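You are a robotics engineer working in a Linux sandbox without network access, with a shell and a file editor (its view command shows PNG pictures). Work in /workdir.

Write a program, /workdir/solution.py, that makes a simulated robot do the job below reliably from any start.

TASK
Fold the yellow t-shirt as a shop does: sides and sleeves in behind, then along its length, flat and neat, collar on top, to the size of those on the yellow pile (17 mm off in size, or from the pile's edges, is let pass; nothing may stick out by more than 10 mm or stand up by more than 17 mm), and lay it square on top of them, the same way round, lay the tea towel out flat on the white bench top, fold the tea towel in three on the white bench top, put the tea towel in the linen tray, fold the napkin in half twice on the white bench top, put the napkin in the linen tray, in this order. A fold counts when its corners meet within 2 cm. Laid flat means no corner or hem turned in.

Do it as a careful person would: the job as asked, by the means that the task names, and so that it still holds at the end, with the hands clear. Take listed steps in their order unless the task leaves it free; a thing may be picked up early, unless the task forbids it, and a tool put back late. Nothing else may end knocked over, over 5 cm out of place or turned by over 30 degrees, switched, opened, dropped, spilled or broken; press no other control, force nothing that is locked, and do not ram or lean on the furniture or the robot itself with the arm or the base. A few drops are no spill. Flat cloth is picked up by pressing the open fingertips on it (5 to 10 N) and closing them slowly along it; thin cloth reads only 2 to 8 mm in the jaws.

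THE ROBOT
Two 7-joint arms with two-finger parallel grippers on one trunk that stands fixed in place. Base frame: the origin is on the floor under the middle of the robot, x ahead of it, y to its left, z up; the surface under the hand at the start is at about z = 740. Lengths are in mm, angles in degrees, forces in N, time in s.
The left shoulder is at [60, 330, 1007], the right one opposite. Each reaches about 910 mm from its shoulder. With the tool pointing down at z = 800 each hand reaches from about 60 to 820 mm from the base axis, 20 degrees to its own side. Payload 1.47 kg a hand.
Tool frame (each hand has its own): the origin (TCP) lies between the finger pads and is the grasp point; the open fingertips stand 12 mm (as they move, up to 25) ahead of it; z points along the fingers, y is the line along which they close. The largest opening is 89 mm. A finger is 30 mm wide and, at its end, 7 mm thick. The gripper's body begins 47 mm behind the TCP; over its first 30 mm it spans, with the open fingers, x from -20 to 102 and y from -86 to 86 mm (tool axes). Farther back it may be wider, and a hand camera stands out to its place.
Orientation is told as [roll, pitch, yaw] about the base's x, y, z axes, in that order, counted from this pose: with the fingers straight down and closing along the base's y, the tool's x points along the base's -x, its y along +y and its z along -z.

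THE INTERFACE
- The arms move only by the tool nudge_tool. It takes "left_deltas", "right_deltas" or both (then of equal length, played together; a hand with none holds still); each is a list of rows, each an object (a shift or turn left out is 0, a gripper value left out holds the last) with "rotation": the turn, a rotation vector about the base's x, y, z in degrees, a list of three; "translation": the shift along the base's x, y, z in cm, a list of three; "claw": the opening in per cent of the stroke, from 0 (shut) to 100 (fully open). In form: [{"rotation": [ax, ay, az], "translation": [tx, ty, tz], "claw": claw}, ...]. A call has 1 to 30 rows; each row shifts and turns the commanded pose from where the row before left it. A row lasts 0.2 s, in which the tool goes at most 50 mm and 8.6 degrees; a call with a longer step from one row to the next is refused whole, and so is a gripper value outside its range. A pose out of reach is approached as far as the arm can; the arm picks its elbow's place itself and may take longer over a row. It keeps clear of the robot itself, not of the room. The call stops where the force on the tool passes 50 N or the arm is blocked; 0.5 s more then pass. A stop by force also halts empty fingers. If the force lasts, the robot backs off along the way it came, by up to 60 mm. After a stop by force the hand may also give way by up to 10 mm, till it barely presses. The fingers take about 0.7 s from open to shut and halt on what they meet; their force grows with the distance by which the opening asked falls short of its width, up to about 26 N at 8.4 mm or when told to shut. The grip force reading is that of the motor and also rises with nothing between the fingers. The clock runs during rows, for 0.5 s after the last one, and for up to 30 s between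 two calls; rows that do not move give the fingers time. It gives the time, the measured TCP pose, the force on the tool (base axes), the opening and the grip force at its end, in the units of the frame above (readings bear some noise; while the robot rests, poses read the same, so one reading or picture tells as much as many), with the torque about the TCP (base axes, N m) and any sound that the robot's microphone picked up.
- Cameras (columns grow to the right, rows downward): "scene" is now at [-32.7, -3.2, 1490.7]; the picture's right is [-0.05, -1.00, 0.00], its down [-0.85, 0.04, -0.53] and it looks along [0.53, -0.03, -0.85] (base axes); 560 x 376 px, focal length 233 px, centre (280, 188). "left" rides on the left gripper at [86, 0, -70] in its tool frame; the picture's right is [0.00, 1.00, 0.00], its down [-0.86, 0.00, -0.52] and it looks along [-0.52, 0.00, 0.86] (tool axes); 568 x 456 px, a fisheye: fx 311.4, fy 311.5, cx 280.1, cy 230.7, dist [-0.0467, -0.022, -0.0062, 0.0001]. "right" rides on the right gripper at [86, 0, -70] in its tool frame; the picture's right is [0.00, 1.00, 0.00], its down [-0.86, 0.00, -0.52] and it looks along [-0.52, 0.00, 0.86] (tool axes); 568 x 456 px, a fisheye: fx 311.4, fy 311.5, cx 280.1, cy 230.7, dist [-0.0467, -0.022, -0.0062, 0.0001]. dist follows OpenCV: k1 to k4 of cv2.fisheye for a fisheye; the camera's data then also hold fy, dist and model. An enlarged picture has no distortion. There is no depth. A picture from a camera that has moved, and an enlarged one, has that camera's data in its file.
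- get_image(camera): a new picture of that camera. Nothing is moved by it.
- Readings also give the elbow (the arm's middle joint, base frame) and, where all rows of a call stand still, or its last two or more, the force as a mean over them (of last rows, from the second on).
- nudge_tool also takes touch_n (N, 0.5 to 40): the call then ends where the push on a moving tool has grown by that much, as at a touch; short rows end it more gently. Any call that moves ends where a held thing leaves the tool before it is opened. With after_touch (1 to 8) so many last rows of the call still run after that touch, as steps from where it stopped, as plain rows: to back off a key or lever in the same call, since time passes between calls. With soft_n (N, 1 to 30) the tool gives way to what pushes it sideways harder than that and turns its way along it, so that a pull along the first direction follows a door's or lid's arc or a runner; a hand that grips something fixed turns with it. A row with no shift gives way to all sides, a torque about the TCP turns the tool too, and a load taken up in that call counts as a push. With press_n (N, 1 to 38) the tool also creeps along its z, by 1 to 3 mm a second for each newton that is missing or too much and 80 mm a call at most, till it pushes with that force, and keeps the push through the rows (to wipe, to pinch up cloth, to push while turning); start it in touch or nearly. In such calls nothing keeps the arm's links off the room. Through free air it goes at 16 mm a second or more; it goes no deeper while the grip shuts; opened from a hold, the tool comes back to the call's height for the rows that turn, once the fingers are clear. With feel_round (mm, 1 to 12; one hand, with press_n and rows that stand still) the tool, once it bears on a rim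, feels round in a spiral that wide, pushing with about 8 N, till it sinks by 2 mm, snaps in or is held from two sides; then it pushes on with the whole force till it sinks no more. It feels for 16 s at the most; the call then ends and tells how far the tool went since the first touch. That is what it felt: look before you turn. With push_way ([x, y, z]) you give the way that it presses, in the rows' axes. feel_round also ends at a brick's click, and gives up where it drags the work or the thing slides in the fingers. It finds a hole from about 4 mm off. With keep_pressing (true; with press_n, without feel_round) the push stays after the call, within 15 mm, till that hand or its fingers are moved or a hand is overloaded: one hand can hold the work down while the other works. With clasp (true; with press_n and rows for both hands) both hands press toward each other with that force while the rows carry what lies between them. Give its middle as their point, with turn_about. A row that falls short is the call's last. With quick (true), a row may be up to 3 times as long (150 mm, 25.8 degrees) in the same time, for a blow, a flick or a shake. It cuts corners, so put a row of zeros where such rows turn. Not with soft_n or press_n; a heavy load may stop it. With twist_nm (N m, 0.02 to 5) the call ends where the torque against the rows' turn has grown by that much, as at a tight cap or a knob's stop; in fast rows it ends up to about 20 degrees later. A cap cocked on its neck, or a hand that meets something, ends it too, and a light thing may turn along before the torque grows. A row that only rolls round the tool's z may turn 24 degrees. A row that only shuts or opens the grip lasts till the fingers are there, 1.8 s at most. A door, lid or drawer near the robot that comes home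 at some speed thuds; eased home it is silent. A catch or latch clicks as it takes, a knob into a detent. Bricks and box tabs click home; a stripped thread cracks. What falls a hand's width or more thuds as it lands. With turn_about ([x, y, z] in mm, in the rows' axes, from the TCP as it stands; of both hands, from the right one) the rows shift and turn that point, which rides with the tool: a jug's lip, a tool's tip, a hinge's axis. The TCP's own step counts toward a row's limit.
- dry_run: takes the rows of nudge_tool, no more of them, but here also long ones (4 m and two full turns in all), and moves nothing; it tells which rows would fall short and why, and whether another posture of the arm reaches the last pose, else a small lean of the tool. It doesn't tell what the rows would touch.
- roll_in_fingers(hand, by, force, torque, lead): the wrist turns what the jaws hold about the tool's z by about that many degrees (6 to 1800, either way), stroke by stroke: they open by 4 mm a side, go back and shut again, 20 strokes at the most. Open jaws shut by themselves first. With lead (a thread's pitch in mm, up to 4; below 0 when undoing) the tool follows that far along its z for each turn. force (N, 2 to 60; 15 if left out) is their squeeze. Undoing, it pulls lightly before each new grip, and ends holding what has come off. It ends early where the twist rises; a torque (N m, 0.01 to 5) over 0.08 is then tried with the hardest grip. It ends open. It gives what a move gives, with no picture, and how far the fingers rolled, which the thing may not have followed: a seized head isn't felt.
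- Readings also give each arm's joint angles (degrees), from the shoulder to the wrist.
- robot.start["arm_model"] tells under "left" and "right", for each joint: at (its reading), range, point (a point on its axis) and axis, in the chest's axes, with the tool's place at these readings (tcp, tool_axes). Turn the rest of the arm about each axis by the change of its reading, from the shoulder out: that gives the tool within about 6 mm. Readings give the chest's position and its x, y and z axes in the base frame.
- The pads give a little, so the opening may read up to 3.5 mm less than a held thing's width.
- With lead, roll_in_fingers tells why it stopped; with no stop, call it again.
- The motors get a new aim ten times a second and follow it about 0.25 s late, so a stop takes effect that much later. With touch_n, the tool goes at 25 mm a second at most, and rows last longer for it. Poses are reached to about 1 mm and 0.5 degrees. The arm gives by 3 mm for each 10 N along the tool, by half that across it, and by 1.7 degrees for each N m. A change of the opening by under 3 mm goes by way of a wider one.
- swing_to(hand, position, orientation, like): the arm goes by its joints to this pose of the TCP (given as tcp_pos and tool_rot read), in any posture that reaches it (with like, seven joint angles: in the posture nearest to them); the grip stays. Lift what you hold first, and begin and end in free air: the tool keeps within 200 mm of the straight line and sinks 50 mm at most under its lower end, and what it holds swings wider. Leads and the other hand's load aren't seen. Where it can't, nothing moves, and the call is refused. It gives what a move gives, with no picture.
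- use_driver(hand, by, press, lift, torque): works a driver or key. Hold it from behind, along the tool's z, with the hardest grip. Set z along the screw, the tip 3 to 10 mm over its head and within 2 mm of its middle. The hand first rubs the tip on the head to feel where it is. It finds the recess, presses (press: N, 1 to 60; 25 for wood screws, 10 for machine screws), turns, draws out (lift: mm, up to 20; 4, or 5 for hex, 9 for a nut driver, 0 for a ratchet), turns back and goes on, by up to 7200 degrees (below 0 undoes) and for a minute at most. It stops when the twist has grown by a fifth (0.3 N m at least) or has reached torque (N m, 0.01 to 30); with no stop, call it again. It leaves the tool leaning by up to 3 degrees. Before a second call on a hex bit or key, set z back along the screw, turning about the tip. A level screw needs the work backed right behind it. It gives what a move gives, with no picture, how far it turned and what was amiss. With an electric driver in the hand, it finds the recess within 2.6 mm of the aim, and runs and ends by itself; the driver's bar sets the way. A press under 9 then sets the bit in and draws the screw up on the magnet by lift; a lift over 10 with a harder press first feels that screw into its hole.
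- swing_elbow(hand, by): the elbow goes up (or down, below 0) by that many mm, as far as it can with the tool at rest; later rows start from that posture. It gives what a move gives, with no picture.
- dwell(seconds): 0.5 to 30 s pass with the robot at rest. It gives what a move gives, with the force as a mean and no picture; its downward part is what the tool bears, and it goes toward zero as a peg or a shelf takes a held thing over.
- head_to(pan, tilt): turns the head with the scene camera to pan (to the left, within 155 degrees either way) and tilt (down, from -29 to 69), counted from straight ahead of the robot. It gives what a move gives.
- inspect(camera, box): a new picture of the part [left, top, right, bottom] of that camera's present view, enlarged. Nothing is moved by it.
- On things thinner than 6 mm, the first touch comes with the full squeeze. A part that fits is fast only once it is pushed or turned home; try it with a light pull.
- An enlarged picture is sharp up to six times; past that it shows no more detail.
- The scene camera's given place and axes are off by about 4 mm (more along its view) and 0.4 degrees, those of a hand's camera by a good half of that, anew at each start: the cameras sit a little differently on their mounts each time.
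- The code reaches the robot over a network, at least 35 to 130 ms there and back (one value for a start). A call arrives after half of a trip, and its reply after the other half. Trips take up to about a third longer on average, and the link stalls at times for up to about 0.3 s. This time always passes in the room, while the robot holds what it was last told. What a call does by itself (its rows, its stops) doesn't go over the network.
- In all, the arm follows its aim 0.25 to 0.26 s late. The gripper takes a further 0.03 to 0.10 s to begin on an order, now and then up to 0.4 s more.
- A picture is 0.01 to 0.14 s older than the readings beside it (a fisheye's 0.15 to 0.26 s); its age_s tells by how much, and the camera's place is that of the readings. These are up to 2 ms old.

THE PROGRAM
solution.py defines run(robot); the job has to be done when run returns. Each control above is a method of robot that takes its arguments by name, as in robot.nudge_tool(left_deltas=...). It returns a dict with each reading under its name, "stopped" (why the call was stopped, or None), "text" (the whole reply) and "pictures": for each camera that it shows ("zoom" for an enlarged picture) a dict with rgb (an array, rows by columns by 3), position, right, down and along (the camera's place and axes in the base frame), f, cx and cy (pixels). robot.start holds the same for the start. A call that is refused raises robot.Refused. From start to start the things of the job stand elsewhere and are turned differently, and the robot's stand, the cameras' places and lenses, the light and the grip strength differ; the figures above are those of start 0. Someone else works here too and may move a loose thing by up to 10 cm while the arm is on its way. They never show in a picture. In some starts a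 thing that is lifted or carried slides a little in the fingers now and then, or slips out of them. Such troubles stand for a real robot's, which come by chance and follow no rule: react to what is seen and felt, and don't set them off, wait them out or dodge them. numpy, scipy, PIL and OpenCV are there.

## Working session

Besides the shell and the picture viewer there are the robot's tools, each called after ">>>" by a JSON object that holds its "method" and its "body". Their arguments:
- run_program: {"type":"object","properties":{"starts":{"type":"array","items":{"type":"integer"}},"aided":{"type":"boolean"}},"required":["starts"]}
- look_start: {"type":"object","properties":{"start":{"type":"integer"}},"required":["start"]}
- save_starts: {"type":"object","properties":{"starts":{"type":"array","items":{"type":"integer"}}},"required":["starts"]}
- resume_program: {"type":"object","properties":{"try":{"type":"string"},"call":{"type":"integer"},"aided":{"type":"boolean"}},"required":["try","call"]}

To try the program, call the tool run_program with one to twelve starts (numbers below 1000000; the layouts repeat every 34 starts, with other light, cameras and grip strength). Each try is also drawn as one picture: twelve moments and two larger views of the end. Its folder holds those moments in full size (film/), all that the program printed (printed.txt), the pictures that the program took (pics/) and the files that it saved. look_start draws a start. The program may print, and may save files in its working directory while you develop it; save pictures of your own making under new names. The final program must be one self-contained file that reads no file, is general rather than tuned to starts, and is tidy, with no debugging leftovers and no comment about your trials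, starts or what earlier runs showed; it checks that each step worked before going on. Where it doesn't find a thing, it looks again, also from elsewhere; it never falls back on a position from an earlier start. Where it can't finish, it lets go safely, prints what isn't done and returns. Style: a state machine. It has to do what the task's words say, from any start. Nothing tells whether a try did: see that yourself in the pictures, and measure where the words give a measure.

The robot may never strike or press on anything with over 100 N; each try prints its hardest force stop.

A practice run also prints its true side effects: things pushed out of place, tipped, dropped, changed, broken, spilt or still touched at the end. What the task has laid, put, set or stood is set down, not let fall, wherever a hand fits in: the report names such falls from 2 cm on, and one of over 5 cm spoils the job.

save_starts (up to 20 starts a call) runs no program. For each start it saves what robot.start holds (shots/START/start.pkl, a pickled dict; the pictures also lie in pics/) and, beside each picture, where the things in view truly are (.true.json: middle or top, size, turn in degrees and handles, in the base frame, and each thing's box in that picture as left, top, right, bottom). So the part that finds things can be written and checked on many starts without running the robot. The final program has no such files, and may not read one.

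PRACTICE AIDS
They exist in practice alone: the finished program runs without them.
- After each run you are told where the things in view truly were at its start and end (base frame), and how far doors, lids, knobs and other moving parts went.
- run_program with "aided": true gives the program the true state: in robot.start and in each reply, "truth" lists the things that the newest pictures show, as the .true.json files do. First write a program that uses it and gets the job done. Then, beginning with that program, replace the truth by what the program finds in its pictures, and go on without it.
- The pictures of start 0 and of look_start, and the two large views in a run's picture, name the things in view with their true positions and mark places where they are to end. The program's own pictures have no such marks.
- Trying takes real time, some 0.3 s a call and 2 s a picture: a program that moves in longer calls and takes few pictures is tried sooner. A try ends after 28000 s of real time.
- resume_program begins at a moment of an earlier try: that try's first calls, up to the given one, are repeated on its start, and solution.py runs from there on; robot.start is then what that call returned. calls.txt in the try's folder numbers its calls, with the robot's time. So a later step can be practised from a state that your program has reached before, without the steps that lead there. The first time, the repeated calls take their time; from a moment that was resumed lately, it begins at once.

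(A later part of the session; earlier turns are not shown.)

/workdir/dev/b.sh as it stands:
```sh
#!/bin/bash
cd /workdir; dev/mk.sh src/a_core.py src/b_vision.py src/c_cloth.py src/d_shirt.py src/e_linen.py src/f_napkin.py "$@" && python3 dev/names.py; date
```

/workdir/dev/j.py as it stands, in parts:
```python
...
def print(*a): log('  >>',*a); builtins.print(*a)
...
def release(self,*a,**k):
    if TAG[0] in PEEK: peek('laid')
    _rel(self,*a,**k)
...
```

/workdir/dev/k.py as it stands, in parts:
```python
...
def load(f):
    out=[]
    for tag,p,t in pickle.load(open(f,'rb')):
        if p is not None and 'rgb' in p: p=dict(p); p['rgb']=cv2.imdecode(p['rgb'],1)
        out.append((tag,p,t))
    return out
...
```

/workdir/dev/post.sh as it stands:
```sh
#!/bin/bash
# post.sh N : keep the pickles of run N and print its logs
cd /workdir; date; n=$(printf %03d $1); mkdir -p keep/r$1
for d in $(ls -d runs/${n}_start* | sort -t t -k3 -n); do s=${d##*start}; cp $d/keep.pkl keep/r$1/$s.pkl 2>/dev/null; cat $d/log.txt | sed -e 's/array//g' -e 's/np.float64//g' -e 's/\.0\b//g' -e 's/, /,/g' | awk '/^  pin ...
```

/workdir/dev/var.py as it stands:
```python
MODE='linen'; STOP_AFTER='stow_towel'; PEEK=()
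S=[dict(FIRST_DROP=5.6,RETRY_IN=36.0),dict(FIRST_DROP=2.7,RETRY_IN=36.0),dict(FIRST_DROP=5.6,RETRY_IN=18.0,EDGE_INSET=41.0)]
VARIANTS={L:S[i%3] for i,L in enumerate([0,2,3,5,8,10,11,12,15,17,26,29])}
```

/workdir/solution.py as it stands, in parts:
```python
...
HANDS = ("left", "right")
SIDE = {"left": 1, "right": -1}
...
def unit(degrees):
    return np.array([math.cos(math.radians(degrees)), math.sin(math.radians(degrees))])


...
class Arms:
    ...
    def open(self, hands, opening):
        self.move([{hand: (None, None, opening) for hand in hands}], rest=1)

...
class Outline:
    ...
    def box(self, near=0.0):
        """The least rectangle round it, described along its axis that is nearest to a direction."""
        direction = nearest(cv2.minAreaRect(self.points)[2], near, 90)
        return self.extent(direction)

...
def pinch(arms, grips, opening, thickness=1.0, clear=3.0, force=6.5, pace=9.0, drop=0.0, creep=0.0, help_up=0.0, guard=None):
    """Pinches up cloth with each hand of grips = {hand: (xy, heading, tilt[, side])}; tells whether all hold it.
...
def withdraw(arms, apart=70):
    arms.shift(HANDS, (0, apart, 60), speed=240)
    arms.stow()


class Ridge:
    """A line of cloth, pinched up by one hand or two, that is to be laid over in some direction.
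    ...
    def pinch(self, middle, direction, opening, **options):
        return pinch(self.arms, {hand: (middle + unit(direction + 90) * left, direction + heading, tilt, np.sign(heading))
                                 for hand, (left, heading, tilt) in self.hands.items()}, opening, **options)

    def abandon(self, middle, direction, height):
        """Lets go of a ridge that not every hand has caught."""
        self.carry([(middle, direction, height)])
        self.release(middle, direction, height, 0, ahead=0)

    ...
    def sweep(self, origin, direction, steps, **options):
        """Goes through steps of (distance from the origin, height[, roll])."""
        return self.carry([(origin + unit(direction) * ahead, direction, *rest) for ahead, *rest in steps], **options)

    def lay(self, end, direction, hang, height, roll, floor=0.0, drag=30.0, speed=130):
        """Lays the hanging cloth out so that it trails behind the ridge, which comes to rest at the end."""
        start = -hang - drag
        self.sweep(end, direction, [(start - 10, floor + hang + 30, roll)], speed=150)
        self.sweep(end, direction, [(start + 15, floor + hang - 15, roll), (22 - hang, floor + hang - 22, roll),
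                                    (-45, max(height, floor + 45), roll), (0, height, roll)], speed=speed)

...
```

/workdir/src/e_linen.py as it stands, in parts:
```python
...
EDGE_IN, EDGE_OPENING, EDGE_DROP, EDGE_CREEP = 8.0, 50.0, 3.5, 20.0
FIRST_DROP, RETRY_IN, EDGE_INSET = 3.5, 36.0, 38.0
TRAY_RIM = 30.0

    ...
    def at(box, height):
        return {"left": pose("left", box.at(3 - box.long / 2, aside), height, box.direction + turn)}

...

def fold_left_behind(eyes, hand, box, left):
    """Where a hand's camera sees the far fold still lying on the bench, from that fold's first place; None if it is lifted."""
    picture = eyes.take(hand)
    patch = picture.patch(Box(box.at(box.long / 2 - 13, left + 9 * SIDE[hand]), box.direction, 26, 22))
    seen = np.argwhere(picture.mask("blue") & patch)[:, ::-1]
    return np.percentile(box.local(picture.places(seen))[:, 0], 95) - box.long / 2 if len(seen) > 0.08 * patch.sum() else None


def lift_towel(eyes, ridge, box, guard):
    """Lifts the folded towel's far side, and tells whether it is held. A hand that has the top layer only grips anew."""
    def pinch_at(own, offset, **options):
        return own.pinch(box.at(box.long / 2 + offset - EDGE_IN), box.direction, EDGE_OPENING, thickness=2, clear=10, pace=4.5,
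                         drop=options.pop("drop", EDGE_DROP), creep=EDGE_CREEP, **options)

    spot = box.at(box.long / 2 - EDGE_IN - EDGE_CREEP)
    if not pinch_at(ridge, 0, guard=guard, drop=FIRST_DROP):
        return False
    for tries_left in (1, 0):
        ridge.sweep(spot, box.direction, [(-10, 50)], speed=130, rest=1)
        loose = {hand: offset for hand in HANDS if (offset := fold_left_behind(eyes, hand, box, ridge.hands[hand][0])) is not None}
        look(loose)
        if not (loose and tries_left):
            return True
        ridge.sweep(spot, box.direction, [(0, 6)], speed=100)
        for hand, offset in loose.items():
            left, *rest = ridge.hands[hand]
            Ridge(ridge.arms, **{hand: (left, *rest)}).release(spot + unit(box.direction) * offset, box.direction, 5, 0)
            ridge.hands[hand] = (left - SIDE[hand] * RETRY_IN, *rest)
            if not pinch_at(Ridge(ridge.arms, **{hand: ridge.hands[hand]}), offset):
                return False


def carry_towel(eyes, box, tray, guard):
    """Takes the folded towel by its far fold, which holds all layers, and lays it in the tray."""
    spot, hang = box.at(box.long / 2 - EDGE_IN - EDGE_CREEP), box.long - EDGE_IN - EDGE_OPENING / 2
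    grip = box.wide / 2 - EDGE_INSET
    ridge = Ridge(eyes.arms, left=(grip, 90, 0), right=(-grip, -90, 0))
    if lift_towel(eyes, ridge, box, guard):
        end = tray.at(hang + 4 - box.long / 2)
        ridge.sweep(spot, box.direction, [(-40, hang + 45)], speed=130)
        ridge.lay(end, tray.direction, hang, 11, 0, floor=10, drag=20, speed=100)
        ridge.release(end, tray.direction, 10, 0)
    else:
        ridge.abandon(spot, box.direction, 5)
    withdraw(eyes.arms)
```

>>> {"method": "run_program", "body": {"starts": [0,2,3,5,8,10,11,12,15,17,26,29], "aided": true}}

```text
start 0: the program ran to its end; ended at 285 s after 146 calls; force stops 0; side effects: ew tray was pushed out of place; picture: runs/045_start0/film.png
truly, at the start (base frame, mm): yellow t-shirt middle [456.0, 120.0, 742.0], its own corners (two of the hem, then the upper outer ends) [[225.0, 287.0, 742.0], [225.0, -46.0, 742.0], [571.0, -132.0, 743.0], [571.0, 372.0, 743.0]], the middle of its top edge [659.0, 120.0, 742.0], 100% lying open; tea towel middle [357.0, 483.0, 758.0], its own corners [[300.0, 550.0, 741.0], [388.0, 618.0, 752.0], [407.0, 367.0, 741.0], [280.0, 355.0, 741.0]], 28% lying open; white bench top top [565.0, 120.0, 740.0], turned 90.0 degrees; tray top [602.0, 702.0, 745.0], turned -95.0 degrees; napkin middle [387.0, -344.0, 740.0], its own corners [[219.0, -254.0, 740.0], [298.0, -513.0, 740.0], [555.0, -432.0, 740.0], [478.0, -177.0, 740.0]], 100% lying open; linen tray middle [602.0, 702.0, 755.0], turned -95.0 degrees; folded yellow t-shirt middle [632.0, -317.0, 771.0], turned -88.0 degrees; folded yellow t-shirt middle [637.0, -310.0, 750.0], turned -91.0 degrees
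truly, at the end (base frame, mm): yellow t-shirt middle [848.0, -627.0, 764.0], its own corners (two of the hem, then the upper outer ends) [[760.0, -604.0, 742.0], [766.0, -665.0, 743.0], [832.0, -609.0, 741.0], [844.0, -528.0, 741.0]], the middle of its top edge [909.0, -708.0, 740.0], 24% lying open; tea towel middle [643.0, 114.0, 760.0], its own corners [[541.0, -2.0, 783.0], [592.0, 249.0, 746.0], [721.0, 236.0, 750.0], [725.0, -36.0, 746.0]], 36% lying open; white bench top top [565.0, 120.0, 740.0], turned 90.0 degrees; tray top [680.0, 84.0, 745.0], turned -90.0 degrees; napkin middle [387.0, -344.0, 740.0], its own corners [[219.0, -254.0, 740.0], [298.0, -513.0, 740.0], [555.0, -432.0, 740.0], [478.0, -177.0, 740.0]], 100% lying open; folded yellow t-shirt middle [632.0, -317.0, 771.0], turned -88.0 degrees; folded yellow t-shirt middle [637.0, -310.0, 750.0], turned -91.0 degrees
Not done: draw the napkin near; fold the napkin in half; fold the napkin in half again; put the napkin in the tray; put the tray back.
Not neat: the tea towel hangs over the tray's rim.
Not neat: the tea towel's folds have shifted.

start 2: the program ran to its end; ended at 278 s after 145 calls; force stops 0; side effects: ew tray was pushed out of place; picture: runs/045_start2/film.png
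truly, at the start (base frame, mm): yellow t-shirt middle [456.0, 70.0, 742.0], its own corners (two of the hem, then the upper outer ends) [[224.0, 237.0, 742.0], [225.0, -96.0, 742.0], [571.0, -182.0, 743.0], [571.0, 323.0, 743.0]], the middle of its top edge [659.0, 70.0, 742.0], 100% lying open; tea towel middle [357.0, 433.0, 758.0], its own corners [[300.0, 500.0, 741.0], [387.0, 568.0, 752.0], [407.0, 317.0, 741.0], [280.0, 305.0, 741.0]], 28% lying open; white bench top top [565.0, 70.0, 740.0], turned 90.0 degrees; tray top [704.0, 574.0, 745.0], turned -97.0 degrees; napkin middle [363.0, -372.0, 740.0], its own corners [[196.0, -280.0, 740.0], [271.0, -539.0, 740.0], [530.0, -464.0, 740.0], [455.0, -205.0, 740.0]], 100% lying open; linen tray middle [704.0, 574.0, 755.0], turned -97.0 degrees; folded yellow t-shirt middle [754.0, -271.0, 771.0], turned -101.0 degrees; folded yellow t-shirt middle [761.0, -266.0, 750.0], turned -104.0 degrees
truly, at the end (base frame, mm): yellow t-shirt middle [836.0, -614.0, 773.0], its own corners (two of the hem, then the upper outer ends) [[772.0, -574.0, 742.0], [788.0, -617.0, 741.0], [814.0, -651.0, 741.0], [812.0, -552.0, 741.0]], the middle of its top edge [891.0, -693.0, 743.0], 18% lying open; tea towel middle [658.0, 91.0, 757.0], its own corners [[528.0, 30.0, 744.0], [624.0, 210.0, 746.0], [767.0, 199.0, 748.0], [718.0, -59.0, 746.0]], 39% lying open; white bench top top [565.0, 70.0, 740.0], turned 90.0 degrees; tray top [680.0, 54.0, 745.0], turned -90.0 degrees; napkin middle [363.0, -372.0, 740.0], its own corners [[196.0, -280.0, 740.0], [271.0, -539.0, 740.0], [530.0, -464.0, 740.0], [455.0, -205.0, 740.0]], 100% lying open; folded yellow t-shirt middle [754.0, -271.0, 771.0], turned -101.0 degrees
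Not done: draw the napkin near; fold the napkin in half; fold the napkin in half again; put the napkin in the tray; put the tray back.
Not neat: the tea towel hangs over the tray's rim.
Not neat: the tea towel's folds have shifted.

start 3: the program ran to its end; ended at 286 s after 145 calls; force stops 0; side effects: ew tray was pushed out of place; picture: runs/045_start3/film.png
truly, at the start (base frame, mm): yellow t-shirt middle [456.0, 20.0, 742.0], its own corners (two of the hem, then the upper outer ends) [[224.0, 187.0, 742.0], [225.0, -146.0, 742.0], [571.0, -232.0, 743.0], [571.0, 273.0, 743.0]], the middle of its top edge [659.0, 20.0, 742.0], 100% lying open; tea towel middle [357.0, 383.0, 758.0], its own corners [[300.0, 450.0, 741.0], [387.0, 518.0, 752.0], [407.0, 267.0, 741.0], [280.0, 255.0, 741.0]], 28% lying open; white bench top top [565.0, 20.0, 740.0], turned 90.0 degrees; tray top [746.0, 478.0, 745.0], turned 84.0 degrees; napkin middle [367.0, -411.0, 740.0], its own corners [[239.0, -269.0, 740.0], [226.0, -539.0, 740.0], [495.0, -552.0, 740.0], [509.0, -283.0, 740.0]], 100% lying open; folded yellow t-shirt middle [645.0, -354.0, 771.0], turned -90.0 degrees; folded yellow t-shirt middle [651.0, -348.0, 750.0], turned -93.0 degrees
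truly, at the end (base frame, mm): yellow t-shirt middle [837.0, -630.0, 771.0], its own corners (two of the hem, then the upper outer ends) [[779.0, -577.0, 742.0], [771.0, -623.0, 741.0], [829.0, -653.0, 741.0], [826.0, -567.0, 741.0]], the middle of its top edge [837.0, -563.0, 785.0], 19% lying open; tea towel middle [686.0, 65.0, 751.0], its own corners [[620.0, -86.0, 746.0], [604.0, 211.0, 746.0], [763.0, 197.0, 746.0], [753.0, -66.0, 765.0]], 36% lying open; white bench top top [565.0, 20.0, 740.0], turned 90.0 degrees; tray top [686.0, 58.0, 745.0], turned 90.0 degrees; napkin middle [367.0, -411.0, 740.0], its own corners [[239.0, -269.0, 740.0], [226.0, -539.0, 740.0], [495.0, -552.0, 740.0], [509.0, -283.0, 740.0]], 100% lying open; folded yellow t-shirt middle [645.0, -354.0, 771.0], turned -90.0 degrees; folded yellow t-shirt middle [651.0, -348.0, 750.0], turned -93.0 degrees
Not done: draw the napkin near; fold the napkin in half; fold the napkin in half again; put the napkin in the tray; put the tray back.

start 5: the program ran to its end; ended at 274 s after 145 calls; force stops 0; side effects: ew tray was pushed out of place; picture: runs/045_start5/film.png
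truly, at the start (base frame, mm): yellow t-shirt middle [456.0, 20.0, 742.0], its own corners (two of the hem, then the upper outer ends) [[224.0, 187.0, 742.0], [225.0, -146.0, 742.0], [571.0, -232.0, 743.0], [571.0, 273.0, 743.0]], the middle of its top edge [659.0, 20.0, 742.0], 100% lying open; tea towel middle [357.0, 383.0, 758.0], its own corners [[300.0, 450.0, 741.0], [387.0, 518.0, 752.0], [407.0, 267.0, 741.0], [280.0, 255.0, 741.0]], 28% lying open; white bench top top [565.0, 20.0, 740.0], turned 90.0 degrees; tray top [640.0, 499.0, 745.0], turned 96.0 degrees; napkin middle [375.0, -413.0, 740.0], its own corners [[243.0, -275.0, 740.0], [238.0, -545.0, 740.0], [508.0, -550.0, 740.0], [513.0, -280.0, 740.0]], 100% lying open; linen tray middle [640.0, 499.0, 755.0], turned 96.0 degrees; folded yellow t-shirt middle [794.0, -233.0, 771.0], turned -95.0 degrees
truly, at the end (base frame, mm): yellow t-shirt middle [844.0, -632.0, 770.0], its own corners (two of the hem, then the upper outer ends) [[774.0, -583.0, 742.0], [766.0, -649.0, 741.0], [811.0, -631.0, 741.0], [818.0, -523.0, 742.0]], the middle of its top edge [899.0, -706.0, 742.0], 21% lying open; tea towel middle [624.0, 103.0, 759.0], its own corners [[443.0, 84.0, 745.0], [611.0, 273.0, 757.0], [733.0, 202.0, 751.0], [717.0, -75.0, 752.0]], 51% lying open; white bench top top [565.0, 20.0, 740.0], turned 90.0 degrees; tray top [670.0, 65.0, 745.0], turned 90.0 degrees; napkin middle [375.0, -413.0, 740.0], its own corners [[243.0, -275.0, 740.0], [238.0, -545.0, 740.0], [508.0, -550.0, 740.0], [513.0, -280.0, 740.0]], 100% lying open
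Not done: draw the napkin near; fold the napkin in half; fold the napkin in half again; put the napkin in the tray; put the tray back.
Not neat: the tea towel hangs over the tray's rim.
Not neat: the tea towel's folds have shifted.

start 8: the program ran to its end; ended at 272 s after 145 calls; force stops 0; side effects: ew tray was pushed out of place; picture: runs/045_start8/film.png
truly, at the start (base frame, mm): yellow t-shirt middle [456.0, 20.0, 742.0], its own corners (two of the hem, then the upper outer ends) [[225.0, 187.0, 742.0], [225.0, -146.0, 742.0], [571.0, -232.0, 743.0], [571.0, 272.0, 743.0]], the middle of its top edge [659.0, 20.0, 742.0], 100% lying open; tea towel middle [357.0, 383.0, 758.0], its own corners [[300.0, 450.0, 741.0], [388.0, 518.0, 752.0], [407.0, 267.0, 741.0], [280.0, 255.0, 741.0]], 28% lying open; white bench top top [565.0, 20.0, 740.0], turned 90.0 degrees; tray top [697.0, 553.0, 745.0], turned 104.0 degrees; napkin middle [368.0, -408.0, 740.0], its own corners [[250.0, -258.0, 740.0], [218.0, -526.0, 740.0], [486.0, -558.0, 740.0], [518.0, -290.0, 740.0]], 100% lying open; folded yellow t-shirt middle [650.0, -355.0, 771.0], turned -87.0 degrees; folded yellow t-shirt middle [656.0, -348.0, 750.0], turned -89.0 degrees
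truly, at the end (base frame, mm): yellow t-shirt middle [849.0, -621.0, 771.0], its own corners (two of the hem, then the upper outer ends) [[777.0, -580.0, 742.0], [784.0, -621.0, 741.0], [810.0, -658.0, 741.0], [847.0, -558.0, 741.0]], the middle of its top edge [943.0, -588.0, 750.0], 18% lying open; tea towel middle [649.0, 35.0, 756.0], its own corners [[619.0, -103.0, 751.0], [587.0, 158.0, 774.0], [731.0, 202.0, 746.0], [770.0, -74.0, 746.0]], 41% lying open; white bench top top [565.0, 20.0, 740.0], turned 90.0 degrees; tray top [672.0, 65.0, 745.0], turned 91.0 degrees; napkin middle [368.0, -408.0, 740.0], its own corners [[250.0, -258.0, 740.0], [218.0, -526.0, 740.0], [486.0, -558.0, 740.0], [518.0, -290.0, 740.0]], 100% lying open; folded yellow t-shirt middle [650.0, -355.0, 771.0], turned -87.0 degrees; folded yellow t-shirt middle [656.0, -348.0, 750.0], turned -89.0 degrees
Not done: draw the napkin near; fold the napkin in half; fold the napkin in half again; put the napkin in the tray; put the tray back.
Not neat: the tea towel hangs over the tray's rim.
Not neat: the tea towel's folds have shifted.

start 10: the program ran to its end; ended at 280 s after 146 calls; force stops 0; side effects: ew tray was pushed out of place; picture: runs/045_start10/film.png
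truly, at the start (base frame, mm): yellow t-shirt middle [456.0, 70.0, 742.0], its own corners (two of the hem, then the upper outer ends) [[224.0, 237.0, 742.0], [225.0, -96.0, 742.0], [571.0, -182.0, 743.0], [571.0, 323.0, 743.0]], the middle of its top edge [659.0, 70.0, 742.0], 100% lying open; tea towel middle [357.0, 433.0, 758.0], its own corners [[300.0, 500.0, 741.0], [387.0, 568.0, 752.0], [407.0, 317.0, 741.0], [280.0, 305.0, 741.0]], 28% lying open; white bench top top [565.0, 70.0, 740.0], turned 90.0 degrees; tray top [679.0, 525.0, 745.0], turned -21.0 degrees; napkin middle [334.0, -362.0, 740.0], its own corners [[187.0, -241.0, 740.0], [213.0, -509.0, 740.0], [482.0, -483.0, 740.0], [455.0, -214.0, 740.0]], 100% lying open; linen tray middle [679.0, 525.0, 755.0], turned -21.0 degrees
truly, at the end (base frame, mm): yellow t-shirt middle [833.0, -628.0, 768.0], its own corners (two of the hem, then the upper outer ends) [[766.0, -574.0, 742.0], [755.0, -628.0, 741.0], [823.0, -660.0, 741.0], [821.0, -573.0, 741.0]], the middle of its top edge [853.0, -566.0, 780.0], 19% lying open; tea towel middle [674.0, 56.0, 748.0], its own corners [[595.0, -98.0, 747.0], [571.0, 195.0, 754.0], [745.0, 203.0, 747.0], [756.0, -65.0, 775.0]], 41% lying open; white bench top top [565.0, 70.0, 740.0], turned 90.0 degrees; tray top [670.0, 58.0, 745.0], turned -90.0 degrees; napkin middle [334.0, -362.0, 740.0], its own corners [[187.0, -241.0, 740.0], [213.0, -509.0, 740.0], [482.0, -483.0, 740.0], [455.0, -214.0, 740.0]], 100% lying open; folded yellow t-shirt middle [709.0, -313.0, 771.0], turned -80.0 degrees; folded yellow t-shirt middle [713.0, -306.0, 750.0], turned -82.0 degrees
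Not done: draw the napkin near; fold the napkin in half; fold the napkin in half again; put the napkin in the tray; put the tray back.
Not neat: the tea towel's folds have shifted.

start 11: the program ran to its end; ended at 343 s after 181 calls; force stops 0; side effects: ew tray was pushed out of place; picture: runs/045_start11/film.png
truly, at the start (base frame, mm): yellow t-shirt middle [456.0, -30.0, 742.0], its own corners (two of the hem, then the upper outer ends) [[225.0, 137.0, 742.0], [225.0, -196.0, 742.0], [571.0, -282.0, 743.0], [571.0, 222.0, 743.0]], the middle of its top edge [659.0, -30.0, 742.0], 100% lying open; tea towel middle [357.0, 333.0, 758.0], its own corners [[300.0, 400.0, 741.0], [388.0, 468.0, 752.0], [407.0, 217.0, 741.0], [280.0, 205.0, 741.0]], 28% lying open; white bench top top [565.0, -30.0, 740.0], turned 90.0 degrees; tray top [565.0, 643.0, 745.0], turned -8.0 degrees; napkin middle [386.0, -473.0, 740.0], its own corners [[256.0, -333.0, 740.0], [246.0, -603.0, 740.0], [516.0, -613.0, 740.0], [526.0, -343.0, 740.0]], 100% lying open
truly, at the end (base frame, mm): yellow t-shirt middle [835.0, -632.0, 770.0], its own corners (two of the hem, then the upper outer ends) [[765.0, -575.0, 742.0], [752.0, -637.0, 741.0], [814.0, -652.0, 741.0], [827.0, -565.0, 741.0]], the middle of its top edge [864.0, -577.0, 761.0], 19% lying open; tea towel middle [546.0, 39.0, 747.0], its own corners [[364.0, -121.0, 748.0], [342.0, 171.0, 741.0], [722.0, 199.0, 746.0], [746.0, -79.0, 746.0]], 87% lying open; white bench top top [565.0, -30.0, 740.0], turned 90.0 degrees; tray top [683.0, 62.0, 745.0], turned -90.0 degrees; napkin middle [386.0, -473.0, 740.0], its own corners [[256.0, -333.0, 740.0], [246.0, -603.0, 740.0], [516.0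, -613.0, 740.0], [526.0, -343.0, 740.0]], 100% lying open; folded yellow t-shirt middle [692.0, -431.0, 771.0], turned -92.0 degrees; folded yellow t-shirt middle [698.0, -425.0, 750.0], turned -95.0 degrees
Trying to lay the tea towel out flat: the tea towel's second corner was not caught.
Trying to put the tea towel in the tray: the tea towel is not in the tray.
Not done: put the tea towel in the tray; draw the napkin near; fold the napkin in half; fold the napkin in half again; put the napkin in the tray; put the tray back.

start 12: the program ran to its end; ended at 268 s after 136 calls; force stops 0; side effects: ew tray was pushed out of place; picture: runs/045_start12/film.png
truly, at the start (base frame, mm): yellow t-shirt middle [456.0, 70.0, 742.0], its own corners (two of the hem, then the upper outer ends) [[224.0, 237.0, 742.0], [225.0, -96.0, 742.0], [571.0, -182.0, 743.0], [571.0, 323.0, 743.0]], the middle of its top edge [659.0, 70.0, 742.0], 100% lying open; tea towel middle [357.0, 433.0, 758.0], its own corners [[300.0, 500.0, 741.0], [387.0, 568.0, 752.0], [407.0, 317.0, 741.0], [280.0, 305.0, 741.0]], 28% lying open; white bench top top [565.0, 70.0, 740.0], turned 90.0 degrees; tray top [727.0, 635.0, 745.0], turned -5.0 degrees; napkin middle [365.0, -383.0, 740.0], its own corners [[220.0, -259.0, 740.0], [241.0, -528.0, 740.0], [510.0, -507.0, 740.0], [489.0, -238.0, 740.0]], 100% lying open; folded yellow t-shirt middle [730.0, -322.0, 771.0], turned -56.0 degrees; linen tray middle [727.0, 635.0, 755.0], turned -5.0 degrees; folded yellow t-shirt middle [731.0, -314.0, 750.0], turned -59.0 degrees
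truly, at the end (base frame, mm): yellow t-shirt middle [833.0, -621.0, 765.0], its own corners (two of the hem, then the upper outer ends) [[752.0, -595.0, 741.0], [762.0, -639.0, 741.0], [808.0, -660.0, 741.0], [812.0, -554.0, 741.0]], the middle of its top edge [852.0, -560.0, 776.0], 20% lying open; tea towel middle [686.0, 63.0, 749.0], its own corners [[627.0, -82.0, 746.0], [609.0, 210.0, 746.0], [753.0, 205.0, 749.0], [757.0, -78.0, 760.0]], 34% lying open; white bench top top [565.0, 70.0, 740.0], turned 90.0 degrees; tray top [671.0, 66.0, 745.0], turned -90.0 degrees; napkin middle [365.0, -383.0, 740.0], its own corners [[220.0, -259.0, 740.0], [241.0, -528.0, 740.0], [510.0, -507.0, 740.0], [489.0, -238.0, 740.0]], 100% lying open; folded yellow t-shirt middle [730.0, -322.0, 771.0], turned -56.0 degrees; folded yellow t-shirt middle [731.0, -314.0, 750.0], turned -59.0 degrees
Not done: draw the napkin near; fold the napkin in half; fold the napkin in half again; put the napkin in the tray; put the tray back.

start 15: the program ran to its end; ended at 280 s after 146 calls; force stops 0; side effects: ew tray was pushed out of place; picture: runs/045_start15/film.png
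truly, at the start (base frame, mm): yellow t-shirt middle [456.0, 20.0, 742.0], its own corners (two of the hem, then the upper outer ends) [[225.0, 187.0, 742.0], [225.0, -146.0, 742.0], [571.0, -232.0, 743.0], [571.0, 272.0, 743.0]], the middle of its top edge [659.0, 20.0, 742.0], 100% lying open; tea towel middle [357.0, 383.0, 758.0], its own corners [[300.0, 450.0, 741.0], [388.0, 518.0, 752.0], [407.0, 267.0, 741.0], [280.0, 255.0, 741.0]], 28% lying open; white bench top top [565.0, 20.0, 740.0], turned 90.0 degrees; tray top [649.0, 594.0, 745.0], turned -178.0 degrees; napkin middle [399.0, -421.0, 740.0], its own corners [[250.0, -301.0, 740.0], [279.0, -570.0, 740.0], [548.0, -541.0, 740.0], [519.0, -272.0, 740.0]], 100% lying open; linen tray middle [649.0, 594.0, 755.0], turned -178.0 degrees
truly, at the end (base frame, mm): yellow t-shirt middle [837.0, -628.0, 771.0], its own corners (two of the hem, then the upper outer ends) [[782.0, -578.0, 742.0], [783.0, -622.0, 741.0], [816.0, -660.0, 741.0], [796.0, -551.0, 741.0]], the middle of its top edge [910.0, -654.0, 741.0], 18% lying open; tea towel middle [634.0, 100.0, 757.0], its own corners [[463.0, 119.0, 742.0], [614.0, 187.0, 746.0], [744.0, 198.0, 751.0], [726.0, -78.0, 746.0]], 46% lying open; white bench top top [565.0, 20.0, 740.0], turned 90.0 degrees; tray top [670.0, 55.0, 745.0], turned 90.0 degrees; napkin middle [399.0, -421.0, 740.0], its own corners [[250.0, -301.0, 740.0], [279.0, -570.0, 740.0], [548.0, -541.0, 740.0], [519.0, -272.0, 740.0]], 100% lying open; folded yellow t-shirt middle [772.0, -306.0, 771.0], turned -62.0 degrees
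Not done: draw the napkin near; fold the napkin in half; fold the napkin in half again; put the napkin in the tray; put the tray back.
Not neat: the tea towel hangs over the tray's rim.
Not neat: the tea towel's folds have shifted.

start 17: the program ran to its end; ended at 275 s after 146 calls; force stops 0; side effects: ew tray was pushed out of place; picture: runs/045_start17/film.png
truly, at the start (base frame, mm): yellow t-shirt middle [456.0, 20.0, 742.0], its own corners (two of the hem, then the upper outer ends) [[225.0, 187.0, 742.0], [225.0, -146.0, 742.0], [571.0, -232.0, 743.0], [571.0, 272.0, 743.0]], the middle of its top edge [659.0, 20.0, 742.0], 100% lying open; tea towel middle [357.0, 383.0, 758.0], its own corners [[300.0, 450.0, 741.0], [388.0, 518.0, 752.0], [407.0, 267.0, 741.0], [280.0, 255.0, 741.0]], 28% lying open; white bench top top [565.0, 20.0, 740.0], turned 90.0 degrees; tray top [673.0, 612.0, 745.0], turned -136.0 degrees; napkin middle [384.0, -412.0, 740.0], its own corners [[242.0, -284.0, 740.0], [256.0, -554.0, 740.0], [526.0, -540.0, 740.0], [512.0, -270.0, 740.0]], 100% lying open; linen tray middle [673.0, 612.0, 755.0], turned -136.0 degrees
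truly, at the end (base frame, mm): yellow t-shirt middle [841.0, -642.0, 762.0], its own corners (two of the hem, then the upper outer ends) [[757.0, -591.0, 742.0], [766.0, -649.0, 741.0], [813.0, -630.0, 741.0], [846.0, -527.0, 741.0]], the middle of its top edge [886.0, -710.0, 749.0], 24% lying open; tea towel middle [637.0, 101.0, 758.0], its own corners [[471.0, 144.0, 742.0], [582.0, 231.0, 767.0], [745.0, 211.0, 750.0], [740.0, -60.0, 763.0]], 47% lying open; white bench top top [565.0, 20.0, 740.0], turned 90.0 degrees; tray top [670.0, 63.0, 745.0], turned -90.0 degrees; napkin middle [384.0, -412.0, 740.0], its own corners [[242.0, -284.0, 740.0], [256.0, -554.0, 740.0], [526.0, -540.0, 740.0], [512.0, -270.0, 740.0]], 100% lying open; folded yellow t-shirt middle [755.0, -325.0, 771.0], turned -59.0 degrees; folded yellow t-shirt middle [756.0, -316.0, 750.0], turned -61.0 degrees
Not done: draw the napkin near; fold the napkin in half; fold the napkin in half again; put the napkin in the tray; put the tray back.
Not neat: the tea towel hangs over the tray's rim.
Not neat: the tea towel's folds have shifted.

start 26: the program ran to its end; ended at 295 s after 152 calls; force stops 0; side effects: ew tray was pushed out of place; picture: runs/045_start26/film.png
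truly, at the start (base frame, mm): yellow t-shirt middle [506.0, 20.0, 742.0], its own corners (two of the hem, then the upper outer ends) [[274.0, 187.0, 742.0], [275.0, -146.0, 742.0], [621.0, -232.0, 743.0], [621.0, 273.0, 743.0]], the middle of its top edge [709.0, 20.0, 742.0], 100% lying open; tea towel middle [407.0, 383.0, 758.0], its own corners [[350.0, 450.0, 741.0], [437.0, 518.0, 752.0], [457.0, 267.0, 741.0], [330.0, 255.0, 741.0]], 28% lying open; white bench top top [615.0, 20.0, 740.0], turned 90.0 degrees; tray top [775.0, 597.0, 745.0], turned -149.0 degrees; napkin middle [414.0, -415.0, 740.0], its own corners [[288.0, -271.0, 740.0], [271.0, -541.0, 740.0], [540.0, -558.0, 740.0], [558.0, -289.0, 740.0]], 100% lying open
truly, at the end (base frame, mm): yellow t-shirt middle [837.0, -631.0, 768.0], its own corners (two of the hem, then the upper outer ends) [[756.0, -588.0, 742.0], [754.0, -642.0, 742.0], [814.0, -677.0, 741.0], [815.0, -568.0, 741.0]], the middle of its top edge [847.0, -572.0, 777.0], 19% lying open; tea towel middle [678.0, 56.0, 748.0], its own corners [[625.0, -97.0, 747.0], [615.0, 197.0, 746.0], [764.0, 188.0, 750.0], [723.0, -95.0, 746.0]], 35% lying open; white bench top top [615.0, 20.0, 740.0], turned 90.0 degrees; tray top [672.0, 61.0, 745.0], turned -90.0 degrees; napkin middle [414.0, -415.0, 740.0], its own corners [[288.0, -271.0, 740.0], [271.0, -541.0, 740.0], [540.0, -558.0, 740.0], [558.0, -289.0, 740.0]], 100% lying open; folded yellow t-shirt middle [696.0, -411.0, 771.0], turned -75.0 degrees; folded yellow t-shirt middle [700.0, -404.0, 750.0], turned -78.0 degrees
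Not done: draw the napkin near; fold the napkin in half; fold the napkin in half again; put the napkin in the tray; put the tray back.

start 29: the program ran to its end; ended at 279 s after 146 calls; force stops 0; side effects: ew tray was pushed out of place; picture: runs/045_start29/film.png
truly, at the start (base frame, mm): yellow t-shirt middle [456.0, 70.0, 742.0], its own corners (two of the hem, then the upper outer ends) [[225.0, 237.0, 742.0], [225.0, -96.0, 742.0], [571.0, -182.0, 743.0], [571.0, 322.0, 743.0]], the middle of its top edge [659.0, 70.0, 742.0], 100% lying open; tea towel middle [357.0, 433.0, 758.0], its own corners [[300.0, 500.0, 741.0], [388.0, 568.0, 752.0], [407.0, 317.0, 741.0], [280.0, 305.0, 741.0]], 28% lying open; white bench top top [565.0, 70.0, 740.0], turned 90.0 degrees; tray top [774.0, 616.0, 745.0], turned -75.0 degrees; napkin middle [385.0, -369.0, 740.0], its own corners [[231.0, -256.0, 740.0], [272.0, -523.0, 740.0], [539.0, -482.0, 740.0], [498.0, -215.0, 740.0]], 100% lying open; folded yellow t-shirt middle [653.0, -318.0, 771.0], turned -84.0 degrees; folded yellow t-shirt middle [658.0, -311.0, 750.0], turned -87.0 degrees; linen tray middle [774.0, 616.0, 755.0], turned -75.0 degrees
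truly, at the end (base frame, mm): yellow t-shirt middle [841.0, -635.0, 768.0], its own corners (two of the hem, then the upper outer ends) [[758.0, -578.0, 742.0], [751.0, -639.0, 742.0], [820.0, -647.0, 741.0], [824.0, -565.0, 741.0]], the middle of its top edge [903.0, -663.0, 741.0], 19% lying open; tea towel middle [637.0, 94.0, 757.0], its own corners [[483.0, 45.0, 741.0], [576.0, 224.0, 752.0], [753.0, 205.0, 746.0], [724.0, -76.0, 746.0]], 44% lying open; white bench top top [565.0, 70.0, 740.0], turned 90.0 degrees; tray top [670.0, 62.0, 745.0], turned -89.0 degrees; napkin middle [385.0, -369.0, 740.0], its own corners [[231.0, -256.0, 740.0], [272.0, -523.0, 740.0], [539.0, -482.0, 740.0], [498.0, -215.0, 740.0]], 100% lying open; folded yellow t-shirt middle [653.0, -318.0, 771.0], turned -84.0 degrees; folded yellow t-shirt middle [658.0, -311.0, 750.0], turned -87.0 degrees
Not done: draw the napkin near; fold the napkin in half; fold the napkin in half again; put the napkin in the tray; put the tray back.
Not neat: the tea towel hangs over the tray's rim.
Not neat: the tea towel's folds have shifted.
```

```bash
cd /workdir && dev/post.sh 45 > view/r45.txt; grep -E "^L |loose|stow_t|fetch_tray" view/r45.txt | sed -e 's/p(r[0-9. ]*) p(r[0-9. ]*) p(l.*//' -e 's/fetch_tray.*deg [0-9x]*//' | cut -c1-150
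```

```text
L 0 first_drop=5.6 retry_in=36 
   p(l7.3 r7.3)
    loose {'right': (-13.331547951496262)} p(r1.9 )
    loose {'right': (-20.950830094655295)}
  stow_t [283/911] (680,84) 0.1deg 210x349 [[-139,-86],[-88,165],[41,152],[44,-120]] top 64
L 2 first_drop=2.7 retry_in=36 
   p(l9.4 r2.5)
    loose {'right': (-2.987252640066089)} p(r1.8 )
    loose {'right': (-12.260948526767024)}
  stow_t [276/950] (687,59) 0.0deg 208x345 [[-159,-29],[-62,151],[80,140],[31,-118]] top 50
L 3 first_drop=5.6 retry_in=18 edge_inset=41 
   p(l4.2 r2.5)
    loose {'right': (-1.1756852724897158)} p(r6.5 )
    loose {}
  stow_t [283/1005] (688,58) 0.3deg 210x350 [[-68,-143],[-83,154],[76,139],[65,-124]] top 37
L 5 first_drop=5.6 retry_in=36 
   p(l3.5 r6.4)
    loose {'right': (-4.8574456597571185)} p(r2.7 )
    loose {'right': (-12.903964436299638)}
  stow_t [272/891] (669,60) -0.0deg 209x350 [[-226,24],[-58,213],[64,142],[48,-135]] top 48
L 8 first_drop=2.7 retry_in=36 
   p(l6.1 r8.4)
    loose {'left': (-1.1408844397987394)} p(l14.8 )
    loose {'left': (-1.255207750244523)}
  stow_t [270/882] (670,66) 0.6deg 206x343 [[-53,-168],[-82,93],[63,136],[99,-141]] top 61
L 10 first_drop=5.6 retry_in=18 edge_inset=41 
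   p(l6.7 r4.7)
    loose {'right': (-10.633713193538696)} p(r11.9 )
    loose {'right': (-13.506382878478028)}
  stow_t [278/944] (670,58) 0.0deg 211x351 [[-75,-156],[-99,137],[75,145],[86,-123]] top 35
L 11 first_drop=5.6 retry_in=36 
   p(l6 r4.7)
    loose {'left': (-17.84094461675617),'right': (-15.432610095699317)} p(l1.3 ) p(r4.7 )
    loose {'right': (-22.2325694293531)}
  stow_t [341/1131] (687,63) 0.3deg 210x349 [[-324,-182],[-344,110],[36,136],[59,-142]] top 33
L 12 first_drop=2.7 retry_in=36 
   p(l8.5 r3.1)
    loose {}
  stow_t [267/899] (672,62) -0.3deg 208x346 [[-45,-144],[-64,148],[80,144],[85,-139]] top 28
L 15 first_drop=5.6 retry_in=18 edge_inset=41 
   p(l5 r2.4)
    loose {'right': (-4.832570923941418)} p(r5.2 )
    loose {'left': (-23.269026756147127),'right': (-7.561927393817868)}
  stow_t [278/858] (668,57) -0.2deg 209x348 [[-205,62],[-54,130],[76,142],[59,-135]] top 44
L 17 first_drop=5.6 retry_in=36 
   p(l8.1 r2.5)
    loose {'right': (-13.77847555775763)} p(r2.3 )
    loose {'right': (-11.202718337341302)}
  stow_t [274/911] (670,64) 0.3deg 209x348 [[-199,81],[-87,168],[75,147],[69,-124]] top 51
L 26 first_drop=2.7 retry_in=36 
  
  STOP [239/801] stow_towel nudge_tool stopped in row 1 (left hand): the held thing left the tool; the commanded pose is now the measured one p(l5.6 r
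    loose {'left': (-5.687528207317655),'right': (-7.775133263616652)} p(l6.9 ) p(r3.1 )
    loose {'left': (-17.361957184845878),'right': (-20.02215841097322)}
  stow_t [293/1009] (671,63) -0.2deg 209x348 [[-46,-160],[-57,133],[92,125],[52,-158]] top 24
L 29 first_drop=5.6 retry_in=18 edge_inset=41 
   p(l8.6 r6.6)
    loose {'right': (-15.942438297392378)} p(r2.5 )
    loose {}
  stow_t [277/897] (672,62) 0.6deg 210x350 [[-189,-15],[-94,163],[83,142],[51,-139]] top 48
```

```bash
cd /workdir && python3 - <<'E'
s=open('src/e_linen.py').read()
a=s.index('def lift_towel'); 
s=s[:a]+'''def carry_towel(eyes, box, tray, guard):
    """Takes the folded towel by its far fold, which holds all layers, and lays it in the tray."""
    back, inward = unit(EDGE_SLANT) * EDGE_CREEP
    spot, hang = box.at(box.long / 2 - EDGE_IN - back), box.long - EDGE_IN - EDGE_OPENING / 2

    def hands(inset):
        return Ridge(eyes.arms, **{hand: (SIDE[hand] * (box.wide / 2 - inset), SIDE[hand] * (90 + EDGE_SLANT), 0) for hand in HANDS})

    ridge = hands(EDGE_INSET + inward)
    if hands(EDGE_INSET).pinch(box.at(box.long / 2 - EDGE_IN), box.direction, EDGE_OPENING, thickness=2, clear=10, pace=4.5,
                               drop=EDGE_DROP, creep=EDGE_CREEP, guard=guard):
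        end = tray.at(hang + 4 - box.long / 2)
        ridge.sweep(spot, box.direction, [(-10, 50), (-40, hang + 45)], speed=130)
        ridge.lay(end, tray.direction, hang, 11, 0, floor=10, drag=20, speed=100)
        ridge.release(end, tray.direction, 10, 0)
    else:
        ridge.abandon(spot, box.direction, 5)
    withdraw(eyes.arms)


'''
import re
keep=s
a=s.index('def fold_left_behind'); b=s.index('def carry_towel')
s=s[:a]+s[b:]
s=s.replace("FIRST_DROP, RETRY_IN, EDGE_INSET = 3.5, 36.0, 38.0\n","EDGE_INSET, EDGE_SLANT = 25.0, 0.0\n")
import shutil; shutil.copy('src/e_linen.py','keep/e_linen_r45.py')
open('src/e_linen.py','w').write(s)
open('dev/var.py','w').write('''MODE='linen'; STOP_AFTER='stow_towel'; PEEK=()
S=[dict(EDGE_DROP=5.2,EDGE_INSET=15.0),dict(EDGE_DROP=5.2,EDGE_INSET=16.0,EDGE_SLANT=32.0)]
VARIANTS={L:S[i%2] for i,L in enumerate([0,2,3,5,8,10,11,12,15,17,26,29])}
''')
E
dev/b.sh src/g_job.py dev/hook.py dev/j.py dev/var.py && python3 -c "import ast;ast.parse(open('solution.py').read())" && python3 - <<'E'
import pickle,glob
s=pickle.load(open(sorted(glob.glob('/workdir/shots/*/start.pkl'))[0],'rb'))
print([j['range'] for j in s['arm_model']['right']['joints']] if 'joints' in s['arm_model']['right'] else s['arm_model']['right'].keys())
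E
```

```text
built
dict_keys(['at', 'range', 'point', 'axis', 'slides', 'tcp', 'tool_axes'])
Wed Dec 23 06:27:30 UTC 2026
```

```bash
cd /workdir && python3 - <<'E'
import pickle,glob
s=pickle.load(open(sorted(glob.glob('/workdir/shots/*/start.pkl'))[0],'rb'))
print(s['arm_model']['right']['range'],s['arm_model']['left']['range'])
E
```

```text
[[-175.0, 175.0], [-116.0, 118.0], [-175.0, 175.0], [-3.0, 181.0], [-175.0, 175.0], [-95.0, 178.0], [-175.0, 175.0]] [[-175.0, 175.0], [-116.0, 118.0], [-175.0, 175.0], [-3.0, 181.0], [-175.0, 175.0], [-95.0, 178.0], [-175.0, 175.0]]
```

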